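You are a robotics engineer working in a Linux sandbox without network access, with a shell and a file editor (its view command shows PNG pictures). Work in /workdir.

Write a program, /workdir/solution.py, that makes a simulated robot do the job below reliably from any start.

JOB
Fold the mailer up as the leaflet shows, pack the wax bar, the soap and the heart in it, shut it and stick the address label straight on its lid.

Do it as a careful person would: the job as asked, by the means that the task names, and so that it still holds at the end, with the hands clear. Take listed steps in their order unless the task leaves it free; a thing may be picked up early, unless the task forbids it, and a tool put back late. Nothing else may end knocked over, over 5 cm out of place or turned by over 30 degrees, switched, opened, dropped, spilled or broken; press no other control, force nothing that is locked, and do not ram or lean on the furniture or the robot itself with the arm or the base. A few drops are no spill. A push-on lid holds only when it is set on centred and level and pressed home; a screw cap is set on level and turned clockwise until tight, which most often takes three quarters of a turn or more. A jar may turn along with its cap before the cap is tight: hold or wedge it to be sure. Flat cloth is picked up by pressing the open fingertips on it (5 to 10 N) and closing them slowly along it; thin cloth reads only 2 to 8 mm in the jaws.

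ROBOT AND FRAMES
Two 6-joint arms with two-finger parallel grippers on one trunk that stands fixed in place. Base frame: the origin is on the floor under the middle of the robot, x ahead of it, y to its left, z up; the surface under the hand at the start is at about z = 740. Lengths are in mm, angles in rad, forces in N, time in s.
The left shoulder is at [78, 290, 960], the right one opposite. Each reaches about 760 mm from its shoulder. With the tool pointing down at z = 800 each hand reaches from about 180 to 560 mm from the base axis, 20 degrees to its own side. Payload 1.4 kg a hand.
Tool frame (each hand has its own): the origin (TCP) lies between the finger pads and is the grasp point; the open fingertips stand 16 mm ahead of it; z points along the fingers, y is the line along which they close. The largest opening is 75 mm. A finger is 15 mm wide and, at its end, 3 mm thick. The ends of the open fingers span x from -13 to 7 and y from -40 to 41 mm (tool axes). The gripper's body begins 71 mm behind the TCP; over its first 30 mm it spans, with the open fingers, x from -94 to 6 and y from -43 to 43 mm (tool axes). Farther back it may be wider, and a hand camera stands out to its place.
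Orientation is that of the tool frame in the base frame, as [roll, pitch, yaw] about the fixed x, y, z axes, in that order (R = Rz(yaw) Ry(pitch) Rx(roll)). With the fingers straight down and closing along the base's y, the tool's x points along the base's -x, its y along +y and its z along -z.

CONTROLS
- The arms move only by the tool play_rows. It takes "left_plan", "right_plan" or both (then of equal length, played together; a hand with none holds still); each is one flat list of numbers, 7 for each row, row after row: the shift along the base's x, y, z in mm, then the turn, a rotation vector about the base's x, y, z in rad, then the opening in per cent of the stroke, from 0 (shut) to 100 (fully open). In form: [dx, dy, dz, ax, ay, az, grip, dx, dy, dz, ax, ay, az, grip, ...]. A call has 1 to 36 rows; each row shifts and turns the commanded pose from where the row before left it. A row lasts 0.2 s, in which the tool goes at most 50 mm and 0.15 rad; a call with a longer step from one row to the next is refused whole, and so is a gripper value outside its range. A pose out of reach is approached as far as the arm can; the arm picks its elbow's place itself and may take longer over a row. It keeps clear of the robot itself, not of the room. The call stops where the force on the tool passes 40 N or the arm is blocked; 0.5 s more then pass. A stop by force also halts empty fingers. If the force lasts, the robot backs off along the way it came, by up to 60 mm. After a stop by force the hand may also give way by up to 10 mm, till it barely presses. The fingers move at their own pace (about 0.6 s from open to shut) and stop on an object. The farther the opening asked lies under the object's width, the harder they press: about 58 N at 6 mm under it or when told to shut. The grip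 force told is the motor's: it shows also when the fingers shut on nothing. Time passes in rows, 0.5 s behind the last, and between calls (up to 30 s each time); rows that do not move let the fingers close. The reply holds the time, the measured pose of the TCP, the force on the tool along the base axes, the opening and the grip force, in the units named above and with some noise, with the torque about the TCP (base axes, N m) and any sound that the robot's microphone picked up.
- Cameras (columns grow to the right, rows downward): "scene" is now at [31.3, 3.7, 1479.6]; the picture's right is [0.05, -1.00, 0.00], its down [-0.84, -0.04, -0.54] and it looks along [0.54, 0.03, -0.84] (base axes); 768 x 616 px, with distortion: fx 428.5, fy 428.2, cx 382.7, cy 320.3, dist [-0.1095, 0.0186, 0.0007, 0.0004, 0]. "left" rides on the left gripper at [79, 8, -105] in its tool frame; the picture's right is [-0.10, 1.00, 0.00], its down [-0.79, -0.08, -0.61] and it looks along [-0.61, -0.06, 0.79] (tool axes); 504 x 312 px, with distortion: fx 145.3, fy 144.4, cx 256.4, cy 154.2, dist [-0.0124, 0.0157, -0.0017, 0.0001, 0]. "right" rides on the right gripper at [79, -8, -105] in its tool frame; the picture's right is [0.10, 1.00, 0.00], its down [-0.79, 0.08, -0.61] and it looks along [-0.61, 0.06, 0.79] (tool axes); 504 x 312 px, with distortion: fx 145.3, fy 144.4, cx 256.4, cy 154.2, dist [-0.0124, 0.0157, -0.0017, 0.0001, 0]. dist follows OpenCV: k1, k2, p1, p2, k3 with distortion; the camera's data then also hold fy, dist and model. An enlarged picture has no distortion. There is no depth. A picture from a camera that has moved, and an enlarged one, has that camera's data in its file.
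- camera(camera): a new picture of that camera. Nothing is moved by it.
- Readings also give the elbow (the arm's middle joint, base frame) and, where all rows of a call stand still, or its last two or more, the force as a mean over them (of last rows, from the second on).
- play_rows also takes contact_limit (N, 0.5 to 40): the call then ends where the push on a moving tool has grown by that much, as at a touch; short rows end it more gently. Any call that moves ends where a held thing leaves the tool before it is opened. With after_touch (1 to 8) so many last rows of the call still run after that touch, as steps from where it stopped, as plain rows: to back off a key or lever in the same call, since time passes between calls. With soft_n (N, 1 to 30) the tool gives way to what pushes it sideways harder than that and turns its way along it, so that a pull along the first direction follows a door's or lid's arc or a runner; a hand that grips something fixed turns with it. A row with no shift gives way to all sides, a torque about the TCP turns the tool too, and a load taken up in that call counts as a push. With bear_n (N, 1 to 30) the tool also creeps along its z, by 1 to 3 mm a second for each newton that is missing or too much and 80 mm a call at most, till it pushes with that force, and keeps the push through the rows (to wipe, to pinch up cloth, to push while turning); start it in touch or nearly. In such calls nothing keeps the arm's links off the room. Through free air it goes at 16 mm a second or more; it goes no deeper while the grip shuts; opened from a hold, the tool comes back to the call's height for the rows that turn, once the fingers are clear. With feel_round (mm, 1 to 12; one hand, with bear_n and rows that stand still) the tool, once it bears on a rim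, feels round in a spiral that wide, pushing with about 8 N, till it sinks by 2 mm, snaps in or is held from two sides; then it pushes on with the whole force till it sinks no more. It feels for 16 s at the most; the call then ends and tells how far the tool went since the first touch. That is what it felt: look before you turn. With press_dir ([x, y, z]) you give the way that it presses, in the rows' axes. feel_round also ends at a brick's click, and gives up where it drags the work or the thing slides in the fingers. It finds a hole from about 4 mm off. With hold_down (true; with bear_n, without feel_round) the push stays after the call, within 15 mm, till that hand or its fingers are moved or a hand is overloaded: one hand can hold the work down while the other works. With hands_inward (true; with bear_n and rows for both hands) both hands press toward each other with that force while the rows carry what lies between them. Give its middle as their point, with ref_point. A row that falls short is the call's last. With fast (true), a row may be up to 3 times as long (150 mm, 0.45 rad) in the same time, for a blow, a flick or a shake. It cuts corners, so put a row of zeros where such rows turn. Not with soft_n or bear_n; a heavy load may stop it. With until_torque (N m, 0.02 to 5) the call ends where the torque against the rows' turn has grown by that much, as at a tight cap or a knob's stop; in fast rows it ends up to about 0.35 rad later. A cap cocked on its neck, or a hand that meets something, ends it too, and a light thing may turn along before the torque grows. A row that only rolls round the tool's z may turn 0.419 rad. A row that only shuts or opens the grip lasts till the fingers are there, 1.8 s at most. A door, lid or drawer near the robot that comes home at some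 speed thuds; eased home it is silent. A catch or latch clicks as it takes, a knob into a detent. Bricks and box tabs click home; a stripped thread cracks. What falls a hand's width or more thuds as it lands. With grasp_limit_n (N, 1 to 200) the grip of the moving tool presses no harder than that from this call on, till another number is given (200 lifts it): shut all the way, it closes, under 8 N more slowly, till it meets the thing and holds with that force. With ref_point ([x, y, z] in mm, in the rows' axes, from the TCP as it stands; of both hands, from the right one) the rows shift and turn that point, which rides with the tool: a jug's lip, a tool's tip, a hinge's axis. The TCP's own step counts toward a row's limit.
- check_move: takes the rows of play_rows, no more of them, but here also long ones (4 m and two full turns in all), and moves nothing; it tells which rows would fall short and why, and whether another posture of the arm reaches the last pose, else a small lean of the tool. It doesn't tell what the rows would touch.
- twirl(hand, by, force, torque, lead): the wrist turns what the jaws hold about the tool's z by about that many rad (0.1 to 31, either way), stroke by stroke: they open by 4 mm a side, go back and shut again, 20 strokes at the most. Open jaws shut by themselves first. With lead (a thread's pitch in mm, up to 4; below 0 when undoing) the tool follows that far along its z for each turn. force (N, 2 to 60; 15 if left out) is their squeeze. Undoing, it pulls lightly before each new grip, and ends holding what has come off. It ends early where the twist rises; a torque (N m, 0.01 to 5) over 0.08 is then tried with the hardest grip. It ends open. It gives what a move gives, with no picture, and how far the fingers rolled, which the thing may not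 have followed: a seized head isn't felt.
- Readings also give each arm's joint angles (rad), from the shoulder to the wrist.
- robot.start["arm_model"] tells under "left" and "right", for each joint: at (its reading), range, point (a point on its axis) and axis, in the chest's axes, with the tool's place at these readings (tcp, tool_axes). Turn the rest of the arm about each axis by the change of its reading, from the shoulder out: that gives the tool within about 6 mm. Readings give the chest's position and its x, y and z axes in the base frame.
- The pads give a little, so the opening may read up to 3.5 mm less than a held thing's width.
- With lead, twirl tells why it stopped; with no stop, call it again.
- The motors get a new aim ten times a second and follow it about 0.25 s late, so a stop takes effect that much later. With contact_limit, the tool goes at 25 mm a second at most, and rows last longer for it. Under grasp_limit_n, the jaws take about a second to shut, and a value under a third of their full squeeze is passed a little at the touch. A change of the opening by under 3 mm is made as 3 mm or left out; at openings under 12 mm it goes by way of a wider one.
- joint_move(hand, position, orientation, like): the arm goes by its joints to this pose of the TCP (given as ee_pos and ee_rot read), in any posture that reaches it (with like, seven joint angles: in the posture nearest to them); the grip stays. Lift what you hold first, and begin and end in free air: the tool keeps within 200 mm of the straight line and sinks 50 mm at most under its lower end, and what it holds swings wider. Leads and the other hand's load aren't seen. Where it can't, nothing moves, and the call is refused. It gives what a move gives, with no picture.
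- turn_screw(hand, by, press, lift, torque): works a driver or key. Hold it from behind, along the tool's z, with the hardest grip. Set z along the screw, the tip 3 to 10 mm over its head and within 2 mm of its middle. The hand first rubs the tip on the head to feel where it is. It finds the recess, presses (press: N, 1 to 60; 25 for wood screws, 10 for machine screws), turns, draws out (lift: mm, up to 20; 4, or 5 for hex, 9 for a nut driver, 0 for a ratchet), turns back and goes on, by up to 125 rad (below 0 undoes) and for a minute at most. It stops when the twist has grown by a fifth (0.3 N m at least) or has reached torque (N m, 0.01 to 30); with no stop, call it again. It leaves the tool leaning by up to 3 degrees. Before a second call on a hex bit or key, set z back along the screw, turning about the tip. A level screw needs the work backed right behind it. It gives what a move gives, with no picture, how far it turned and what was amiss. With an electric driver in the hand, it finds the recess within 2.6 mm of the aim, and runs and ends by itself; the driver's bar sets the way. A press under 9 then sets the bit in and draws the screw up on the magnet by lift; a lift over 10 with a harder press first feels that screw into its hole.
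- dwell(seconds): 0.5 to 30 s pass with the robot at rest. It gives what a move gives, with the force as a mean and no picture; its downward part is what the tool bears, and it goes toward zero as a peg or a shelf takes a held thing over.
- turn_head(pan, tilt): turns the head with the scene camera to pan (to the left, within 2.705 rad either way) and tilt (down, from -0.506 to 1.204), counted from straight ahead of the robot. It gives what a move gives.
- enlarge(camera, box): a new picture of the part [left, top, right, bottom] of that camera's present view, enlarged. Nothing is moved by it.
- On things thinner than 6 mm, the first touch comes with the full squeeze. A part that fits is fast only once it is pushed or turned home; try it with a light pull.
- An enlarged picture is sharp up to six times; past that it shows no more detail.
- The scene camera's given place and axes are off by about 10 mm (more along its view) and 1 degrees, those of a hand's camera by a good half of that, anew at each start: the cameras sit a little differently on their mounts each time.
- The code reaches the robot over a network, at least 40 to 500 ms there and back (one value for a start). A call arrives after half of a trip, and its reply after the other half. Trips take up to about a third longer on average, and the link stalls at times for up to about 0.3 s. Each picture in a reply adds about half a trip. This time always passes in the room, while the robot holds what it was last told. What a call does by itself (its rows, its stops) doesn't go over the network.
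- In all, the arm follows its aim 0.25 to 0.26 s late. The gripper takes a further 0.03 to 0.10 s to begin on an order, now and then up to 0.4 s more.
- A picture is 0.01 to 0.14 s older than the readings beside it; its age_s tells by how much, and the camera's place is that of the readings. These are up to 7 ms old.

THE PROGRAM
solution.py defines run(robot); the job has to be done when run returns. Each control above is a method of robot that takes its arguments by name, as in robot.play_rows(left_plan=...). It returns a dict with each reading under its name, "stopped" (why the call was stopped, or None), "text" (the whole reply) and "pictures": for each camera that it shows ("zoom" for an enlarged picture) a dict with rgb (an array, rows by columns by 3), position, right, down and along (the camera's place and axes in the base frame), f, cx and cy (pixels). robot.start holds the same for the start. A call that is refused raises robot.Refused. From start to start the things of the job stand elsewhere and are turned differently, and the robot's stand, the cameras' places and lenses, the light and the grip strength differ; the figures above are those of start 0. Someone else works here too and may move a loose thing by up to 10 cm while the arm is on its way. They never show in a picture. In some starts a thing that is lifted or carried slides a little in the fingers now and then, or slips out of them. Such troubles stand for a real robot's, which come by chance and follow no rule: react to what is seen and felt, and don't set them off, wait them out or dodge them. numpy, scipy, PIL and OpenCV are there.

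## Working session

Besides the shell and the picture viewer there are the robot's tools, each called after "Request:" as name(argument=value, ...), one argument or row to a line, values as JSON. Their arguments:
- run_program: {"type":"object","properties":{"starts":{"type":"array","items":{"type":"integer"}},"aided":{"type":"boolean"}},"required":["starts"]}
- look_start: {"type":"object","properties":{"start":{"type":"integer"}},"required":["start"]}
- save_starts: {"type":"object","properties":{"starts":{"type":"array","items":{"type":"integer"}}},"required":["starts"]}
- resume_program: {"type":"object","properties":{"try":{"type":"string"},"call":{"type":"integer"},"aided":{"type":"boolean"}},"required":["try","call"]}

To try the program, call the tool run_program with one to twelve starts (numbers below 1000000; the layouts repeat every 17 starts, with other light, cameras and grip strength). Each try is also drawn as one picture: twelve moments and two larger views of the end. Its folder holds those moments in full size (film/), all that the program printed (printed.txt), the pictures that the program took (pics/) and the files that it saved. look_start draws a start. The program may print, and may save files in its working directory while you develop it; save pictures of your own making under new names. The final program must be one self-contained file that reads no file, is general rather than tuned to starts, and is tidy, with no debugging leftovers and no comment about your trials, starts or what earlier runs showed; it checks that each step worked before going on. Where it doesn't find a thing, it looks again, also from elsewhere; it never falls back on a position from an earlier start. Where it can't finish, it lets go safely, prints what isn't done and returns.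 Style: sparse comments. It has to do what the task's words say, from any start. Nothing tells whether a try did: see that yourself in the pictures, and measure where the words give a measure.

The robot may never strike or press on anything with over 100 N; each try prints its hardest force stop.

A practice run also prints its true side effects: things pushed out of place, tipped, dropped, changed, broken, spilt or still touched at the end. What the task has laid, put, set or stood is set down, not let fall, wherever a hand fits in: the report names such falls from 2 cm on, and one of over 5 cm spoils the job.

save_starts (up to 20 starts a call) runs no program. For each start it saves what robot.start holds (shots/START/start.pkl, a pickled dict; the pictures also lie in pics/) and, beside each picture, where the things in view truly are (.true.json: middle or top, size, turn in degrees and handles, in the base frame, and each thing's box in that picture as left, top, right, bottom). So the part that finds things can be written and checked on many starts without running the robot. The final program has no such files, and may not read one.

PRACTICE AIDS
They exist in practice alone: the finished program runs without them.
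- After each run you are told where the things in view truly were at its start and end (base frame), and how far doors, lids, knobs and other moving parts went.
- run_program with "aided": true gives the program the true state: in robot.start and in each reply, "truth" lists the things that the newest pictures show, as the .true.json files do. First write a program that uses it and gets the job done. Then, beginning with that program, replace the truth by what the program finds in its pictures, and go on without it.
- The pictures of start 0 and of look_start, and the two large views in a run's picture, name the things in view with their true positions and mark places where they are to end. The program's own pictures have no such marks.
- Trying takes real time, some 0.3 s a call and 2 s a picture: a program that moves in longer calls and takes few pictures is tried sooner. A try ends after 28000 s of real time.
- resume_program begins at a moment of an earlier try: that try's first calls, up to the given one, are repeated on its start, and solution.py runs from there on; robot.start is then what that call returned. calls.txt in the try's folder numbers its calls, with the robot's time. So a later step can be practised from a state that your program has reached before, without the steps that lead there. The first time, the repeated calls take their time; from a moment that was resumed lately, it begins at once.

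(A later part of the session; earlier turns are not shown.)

View /workdir/pics/a.png

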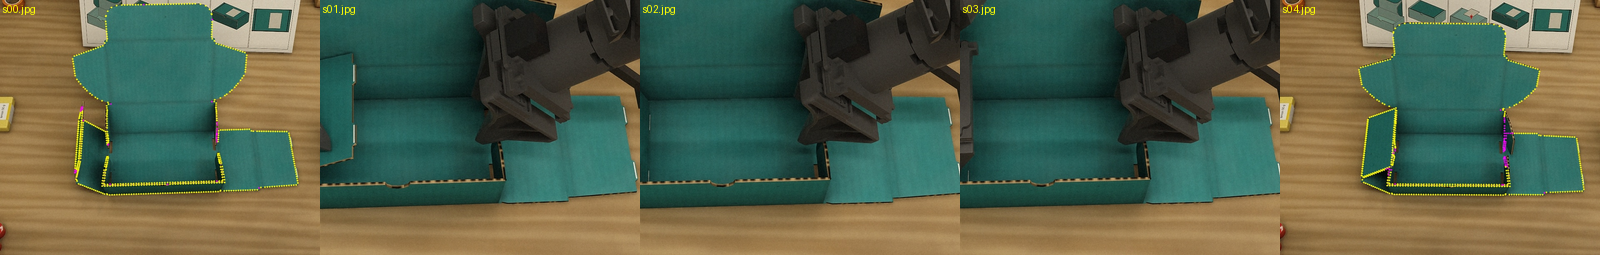

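```bash
cd /workdir && cat dev/order.txt && wc -l src/*.py dev/*.py && cat src/bench.py src/fold.py
```

```text
src/kin.py
src/vis0.py
src/blank.py
src/rig.py
src/model.py
src/track.py
src/calib.py
src/slide.py
src/bench.py
src/fold.py
   135 src/bench.py
    10 src/blank.py
    48 src/calib.py
   129 src/fold.py
   101 src/kin.py
   140 src/model.py
   241 src/rig.py
   124 src/slide.py
   145 src/track.py
   161 src/vis0.py
    61 dev/basic.py
    31 dev/cal1.py
    31 dev/cal2.py
     3 dev/d1.py
    82 dev/dev.py
    65 dev/dry.py
    14 dev/e1.py
    18 dev/e10.py
    21 dev/e11.py
    22 dev/e12.py
    21 dev/e13.py
    17 dev/e14.py
     8 dev/e15.py
    17 dev/e16.py
     6 dev/e17.py
     8 dev/e18.py
    10 dev/e19.py
    26 dev/e2.py
    12 dev/e20.py
     8 dev/e21.py
    20 dev/e3.py
    21 dev/e4.py
    18 dev/e5.py
    27 dev/e6.py
    15 dev/e7.py
    17 dev/e8.py
    12 dev/e9.py
    42 dev/geo.py
     4 dev/half.py
     7 dev/lib.py
    13 dev/mont.py
     8 dev/p1.py
    11 dev/p2.py
    11 dev/p3.py
    12 dev/p4.py
    12 dev/p5.py
     6 dev/p6.py
    32 dev/plan.py
     6 dev/t1.py
    10 dev/t2.py
     8 dev/t3.py
    14 dev/t4.py
     6 dev/t5.py
    16 dev/t6.py
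    11 dev/t7.py
    14 dev/t_kin.py
    16 dev/top.py
  2104 total


def backed(t, back, up=0.0):
    return shifted(t @ pose((0, 0, -back)), up * Z)


def about(crease, angle):
    return crease @ pose((0, 0, 0), turn(Y, -angle)) @ inv(crease)


def curve(x, table):
    values = np.array(list(table.values()), float)
    return np.apply_along_axis(lambda column: np.interp(x, list(table), column), 0, values)


class Bench:
    """The mailer as last seen, and the hands' ways told in its coordinates. With side -1, left and right are swapped."""

    def __init__(self, rig, mailer, edge):
        self.rig, self.mailer, self.edge = rig, mailer, edge
        self.turn_to(R)

    def turn_to(self, hand):
        self.worker, self.holder, self.side = hand, OTHER[hand], -SIDE[hand]

    def way(self, p, lean, force=(0, 0, 0), gap=0.0, off=(0, 0, 0)):
        s, place = self.side, self.mailer.place
        t = hand_pose(vec(s, 1, 1) * p, s * lean[0], lean[1], 90 + s * (lean[2] - 90))
        return Way(place @ t @ pose(-vec(1, s, 1) * off), gap, place[:3, :3] @ (vec(s, 1, 1) * force))

    def name(self, part):
        return part if part in PANELS else self.worker + " " + part

    def on(self, part, p, angles=None):
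        """The point p of the flat blank, and the part's inward normal, with the creases at these angles."""
        flip = vec(self.side, 1, 1)
        t = Mailer(np.eye(4), self.mailer.angle | {self.name(n): a for n, a in (angles or {}).items()}).poses()[self.name(part)]
        return flip * apply(t, flip * p), flip * t[:3, 2]

    def push(self, part, angles, p, lean, force=0.0, **more):
        """The fingertips at the point p of a part as it stands at these angles, pushing it on."""
        point, normal = self.on(part, p, angles)
        return self.way(point, lean, force * normal, **more)

    def fold(self, hand, ways, hold=4.0):
        """Pushes along the ways, adding force across the tool where the fingertips are pushed aside. Tells how far they fell short."""
        rig, extra = self.rig, np.zeros(3)
        for way in ways:
            rig.move({hand: Way(way.t, way.gap, way.force + extra)}, 6)
            miss, axis = way.t[:3, 3] - rig.tip(hand), way.t[:3, 2]
            extra = 0.75 * extra + 0.06 * (miss - axis * (miss @ axis))
            extra *= min(1.0, 2.5 / np.linalg.norm(extra))
            if DEEP: rig.close_up(rig.tip(hand), 80); show(rig, 'fold ' + angles(rig.robot)[0], self.mailer.place, [hand])
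        if hold:
            rig.heard(rig.robot.dwell(seconds=hold))
        return (way.t[:3, 3] - rig.tip(hand)) @ unit(way.force)

    def go(self, hand, way):
        """Takes the hand through free air to the way, round the mailer, the other arm and what stands about."""
        rig, arm = self.rig, self.rig.arm[hand]
        other = Shape(rig.arm[OTHER[hand]], rig.at(OTHER[hand]), rig.width(OTHER[hand]))
        dots, gap = self.mailer.dots()[::2], max(way.gap, rig.way[hand].gap)
        dots = dots[dots[:, 2] > TABLE + 8] if (dots[:, 2] > TABLE + 8).any() else dots[:1]

        def room(q):
            shape = Shape(arm, arm.tip(q), gap)
            balls = shape.balls()
            low = balls[:, 2] - balls[:, 3] - TABLE
            stands = np.minimum(np.maximum(balls[:, 1] - balls[:, 3] + 260, low - 80), 690 - balls[:, 0] - balls[:, 3])
            return vec(shape.distance(dots).min(), shape.apart(other) - 10, shape.off_trunk(), low.min() - 15, stands.min())

        start, end = (np.clip(arm.joints(t)[0], Q_MIN + 0.02, Q_MAX - 0.02) for t in (rig.way[hand].t, way.t))
        near = [np.minimum(room(q), 22) - 2 for q in (start, end)]
        dice, best = np.random.RandomState(0), (-1e9, None)
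        for i in range(80):
            bend = dice.randn(2, 6) * 0.35 + dice.randn(6) * 0.5 + (0, -0.9, -0.6, 0.9, 0, 0)
            vias = start + (end - start) * np.sort(dice.rand(2, 1), 0) + bend * min(i * 0.03, 0.6)
            path = [start, *np.clip(vias, Q_MIN + 0.1, Q_MAX - 0.1), end] if i else [start, end]
            worst = 0.0
            for q in (a + (b - a) * s for a, b in zip(path, path[1:]) for s in np.linspace(1, 0, int(np.abs(b - a).max() * 10) + 2)[:-1]):
                wanted = np.minimum(np.minimum(*[n + 25 * np.abs(q - e).max() for n, e in zip(near, (start, end))]), 20)
                worst = min(worst, (room(q) - wanted).min())
                if worst <= best[0]:
                    break
            best = max(best, (worst, path), key=lambda b: b[0])
            if worst == 0:
                break
        if i: log('go', hand, i, best[0])
        rig.travel({hand: [Way(arm.tip(q), way.gap) for q in best[1][1:-1]] + [way]})

    def press(self, hand, p, lean, force, gap=0.0):
        """Holds the mailer down at p with the shut fingers."""
        down = self.way(p, lean, gap=gap)
        self.go(hand, Way(backed(down.t, 20, 60), gap))
        self.rig.move({hand: backed(down.t, 6, 10)})
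        self.rig.move({hand: [down, Way(force=-force * Z)]}, 8)

    def leave(self, hand, back=20, up=60, gap=None):
        rig = self.rig
        here = rig.at(hand)
        rig.way[hand] = Way(here, rig.way[hand].gap, rig.force(hand))
        rig.move({hand: [here, Way(gap=gap), backed(here, 12), backed(here, back), backed(here, back, up)]}, 25)

    def park(self, *hands):
        for hand in hands or HANDS:
            self.go(hand, Way(PARK[hand], 0))

    def look(self, *creases, radius=260):
        """Finds the mailer's place and the angles of the given creases, each within its range, anew."""
        rig = self.rig
        view = rig.close_up(apply(self.mailer.place, (0, 30, 60)), radius)
        hidden = arm_mask(view, shapes_now(rig))

        groups = [[self.name(n) for n in c[0].split("+")] for c in creases]

        def fit(mailer):
            mailer = fit_mailer([(view, hidden)], mailer, [], (14, 8))[0]
            for i, (_, *angles) in enumerate(creases):
                mailer = scan_crease(view, hidden, mailer, groups[i], angles, sum(groups[i + 1:], []))
            return fit_mailer([(view, hidden)], mailer, sum(groups, []))

        best = fit(self.mailer)
        if best[1] < 0.7:
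            best = max(best, fit(search_mailer(view, hidden, self.mailer)), key=lambda b: b[1])
        self.mailer, share = best
        log('look', share, brief(self.mailer), *angles(rig.robot)); keep(overlay(view, self.mailer, hidden))
        return self.mailer.angle

    def carry(self, hand, place, tilt=np.eye(4)):
        """Slides the mailer, held in the hand, to another place and tilts it there. Gives the hand's pose without the tilt."""
        rig, start = self.rig, self.mailer.place
        held = inv(start) @ rig.way[hand].t
        rig.move({hand: [blend(start, place, s) @ held for s in np.linspace(0, 1, 5)] + [place @ tilt @ held]}, 12)
        self.mailer = Mailer(place, self.mailer.angle)
        return place @ held


GRIP = 15


def raise_front(b):
    rig, a = b.rig, b.mailer.angle
    grab = b.push("tuck", {}, (-30, 275, CARD / 2), (-25, 90 - a["back"] - a["lid"] - a["tuck"], 180), gap=50)
    b.go(L, Way(backed(grab.t, 50), 50))
    rig.move({L: grab}, 15)
    rig.grip(L, 0, grasp_limit_n=GRIP)
    level_again = b.carry(L, level(425, 45, -25), about(PANELS["back"].crease, -24))
    low = (0, -54, 180)
    b.go(R, b.way((-35, -140, 40), low))
    rig.move({R: [b.way((-35, -135, 7), low), b.way((-35, -102, 5), low)]}, 12)
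    rig.move({L: level_again}, 10)
    b.leave(L, 50, 10, gap=40)
    b.press(L, (-30, 13, 2), (-22, 3, 180), 22, 16)
    b.look(('front', 5, 35), ('back', 65, 85)); checkpoint('held',[b],rig.robot)
    over_front(b)


def over_front(b):
    rig = b.rig

    def at(angle, force=0):
        return b.push("front", {"front": angle}, (-35, -103, -1.5), (0, -np.interp(angle, (30, 70, 90, 110, 130), (56, 36, 28, 36, 50)), 180), force)

    rig.move({R: [at(20, 4), at(45, 5)]}, 8)
    b.fold(R, [at(a, np.interp(a, (65, 100, 130, 140), (5.5, 3.3, 3.3, 9))) for a in range(50, 141, 10)]); S(b, 'over')
    rig.move({R: [at(a) for a in (130, 110, 90, 65)] + [b.way((-35, -140, 75), (0, -45, 180))]}, 14)
    b.leave(L)
    b.park()
    b.look(("front", 0, 120), ("back", 55, 95))


def hold_front(b, x=-58, lean=-40):
    """Pinches the front wall with the hand that doesn't work on this side, and stands the wall up."""
    rig, hand, angle = b.rig, b.holder, b.mailer.angle["front"]
    grab = b.push("front", {}, (x, -96, CARD / 2), (lean, 0, 180), gap=36)
    grab.t = pose(grab.t[:3, 3], about(b.mailer.crease("front"), angle - 90)[:3, :3] @ grab.t[:3, :3])
    b.go(hand, Way(backed(grab.t, 25, 35), 36))
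    rig.move({hand: grab}, 12)
    rig.grip(hand, 0, grasp_limit_n=GRIP)
    rig.move({hand: about(b.mailer.crease("front"), 87 - angle) @ grab.t})
    b.mailer.angle["front"] = 87


def fold_ears(b):
    rig, hand = b.rig, b.worker
    ears = {"front ear": ((137, -92, -2), {0: (35, -18, -6), 40: (41, -22, -12), 80: (52, -7, -11), 120: (46, 5, -10), 160: (36, 10, -10)}),
            "back ear": ((140, 85, -2), {0: (55, 10, -70), 30: (55, 5, -70), 60: (60, -6, -68), 75: (57, -16, -45), 90: (54, -12, -15),
                                         120: (43, -20, -10), 160: (39, -25, -18)})}
    for ear, (p, leans) in ears.items():
        def at(angle, force=0.0):
            return b.push(ear, {ear: angle}, p, curve(angle, leans), force)

        before = at(-22)
        b.go(hand, Way(backed(before.t, 45, 15), 0))
        rig.move({hand: [before, at(0, 1)]}, 12)
        b.fold(hand, [at(a, curve(a, {75: 2.0, 100: 1.2})) for a in (*range(15, 151, 15), 160)]); S(b, ear)
        rig.move({hand: [at(a) for a in (150, 125, 100)] + [shifted(backed(at(85).t, 20), 50 * Z)]}, 14); S(b, 'rest')
        b.mailer.angle[b.name(ear)] = 98
    b.park(hand)
    b.look(("back", 60, 95), ("front ear", 0, 140), ("back ear", 0, 140))


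def side_way(b, outer, over, force=0.0):
    """The inner finger on the side flap, with the outer wall at one angle and the inner wall turned on from it by another."""
    total = outer + over
    gap = curve(total, {70: 0, 110: 60, 180: 60, 225: 44, 250: 28})
    lean = curve(total, {30: 56, 70: 40, 100: 30, 180: 20, 225: 10, 250: 3})
    top = min(0.7 * over, 90)
    return b.push("inner", {"outer": outer, "top": top, "inner": over - top}, (208, -35, -1.5), (lean, curve(total, {60: 0, 120: -10}), -90), force,
                  gap=gap, off=(0, gap / 2, 0))


def raise_side(b):
    """Raises the outer side wall and breaks the creases at its top."""
    rig, hand = b.rig, b.worker
    held = rig.way[b.holder].t
    rig.move({b.holder: shifted(pose(held[:3, 3], turn(b.mailer.place[:3, 1], -6 * b.side) @ held[:3, :3]), 22 * Z)}, 10)
    low = (54, 0, -90)
    b.go(hand, b.way((255, -38, 40), low))
    rig.move({hand: [b.way((246, -38, 8), low), b.way((212, -38, 7), low)]}, 12); S(b, 'under', (80, 0, 40))
    rig.move({b.holder: [held, Way(force=-12 * Z)]}, 8); S(b, 'down', (80, 0, 40))
    b.fold(hand, [side_way(b, a, 10, 1.5) for a in range(10, 91, 16)] + [side_way(b, 90, a, 3) for a in range(25, 101, 15)], 2)
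    S(b, 'up', (80, 0, 40))
    back = [side_way(b, *a) for a in ((90, 80), (80, 55), (60, 35), (35, 25))]
    rig.move({hand: back + [shifted(back[-1].t, 60 * Z)]}, 14); S(b, 'rest', (80, 0, 40))


def press_ears(b):
    """Bears on both ears of the other side and draws them together, which stands the front and back walls upright."""
    rig, hand = b.rig, b.holder

    def at(z, gap, force=0):
        return b.way((-76, 2, z), (-50, 0, 180), (0, 0, -force), gap)

    b.go(hand, at(85, 72))
    rig.move({hand: [at(66, 72), at(56, 72, 5)] + [at(56 - 2 * k, 72 - 10 * k, 6) for k in (1, 2, 3, 4, 4, 4)]}, 8); P(b, 'ears')
    rig.move({hand: [at(50, 32), at(72, 32), at(72, 74), at(72, 74)]}, 8); P(b, 'rest')
    rig.move({hand: [at(56, 74), at(52, 74, 10)] + [at(50, gap, 10) for gap in (66, 58, 50, 44, 44, 44)]}, 8); P(b, 'ears')


def roll_side(b):
    """Holds the outer wall shut with one finger, rolls the inner wall over with the other and squeezes the two together."""
    rig, hand, a = b.rig, b.worker, b.mailer.angle

    def cup(outer, over, force=(0, 0, 0)):
        top = min(0.65 * over, 90)
        angles = {"outer": outer, "top": top, "inner": over - top}
        inner = b.on("inner", (207, -35, 0), angles)[0]
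        outer = b.on("outer", (98.25 + curve(over, {50: 54, 90: 42, 135: 28, 160: 22}), -35, 0), angles)[0]
        dx, _, dz = outer - inner
        return b.way((inner + outer) / 2, (math.degrees(math.atan2(-dz, dx)), -10, -90), force, math.hypot(dx, dz))

    outer, over = a[b.name("outer")], a[b.name("top")] + a[b.name("inner")]
    first = cup(85, min(over, 60))
    before = about(b.mailer.crease(b.name("outer")), outer - 95) @ first.t
    before = pose(before[:3, 3], first.t[:3, :3])
    b.go(hand, Way(backed(before, 25, 30), 70))
    rig.move({hand: [before, first, cup(90, 65, (-2, 0, -1))]}, 10); S(b, 'cup', (80, 0, 40), 150)
    b.fold(hand, [cup(90, a, (-2, 0, -3)) for a in range(80, 161, 16)], 0); S(b, 'over', (80, 0, 40), 150)
    checkpoint('over', [b], rig.robot)
    rig.move({hand: b.way((95, -35, 20), (0, -10, -90), (-1, 0, -2), 17)}, 8); P(b, 'in')
    rig.grip(hand, 0, grasp_limit_n=10); P(b, 'squeezed')
    rig.move({hand: b.way((95, -35, 12), (0, -10, -90), (0, 0, -10), 0)}, 4); P(b, 'down'); S(b, 'down', (80, 0, 40), 150)
    rig.move({hand: [Way(rig.at(hand))] + [cup(90, a) for a in (150, 150, 120, 90, 55)] + [Way(before, 74), backed(before, 25, 40)]}, 12); P(b, 'off')
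```

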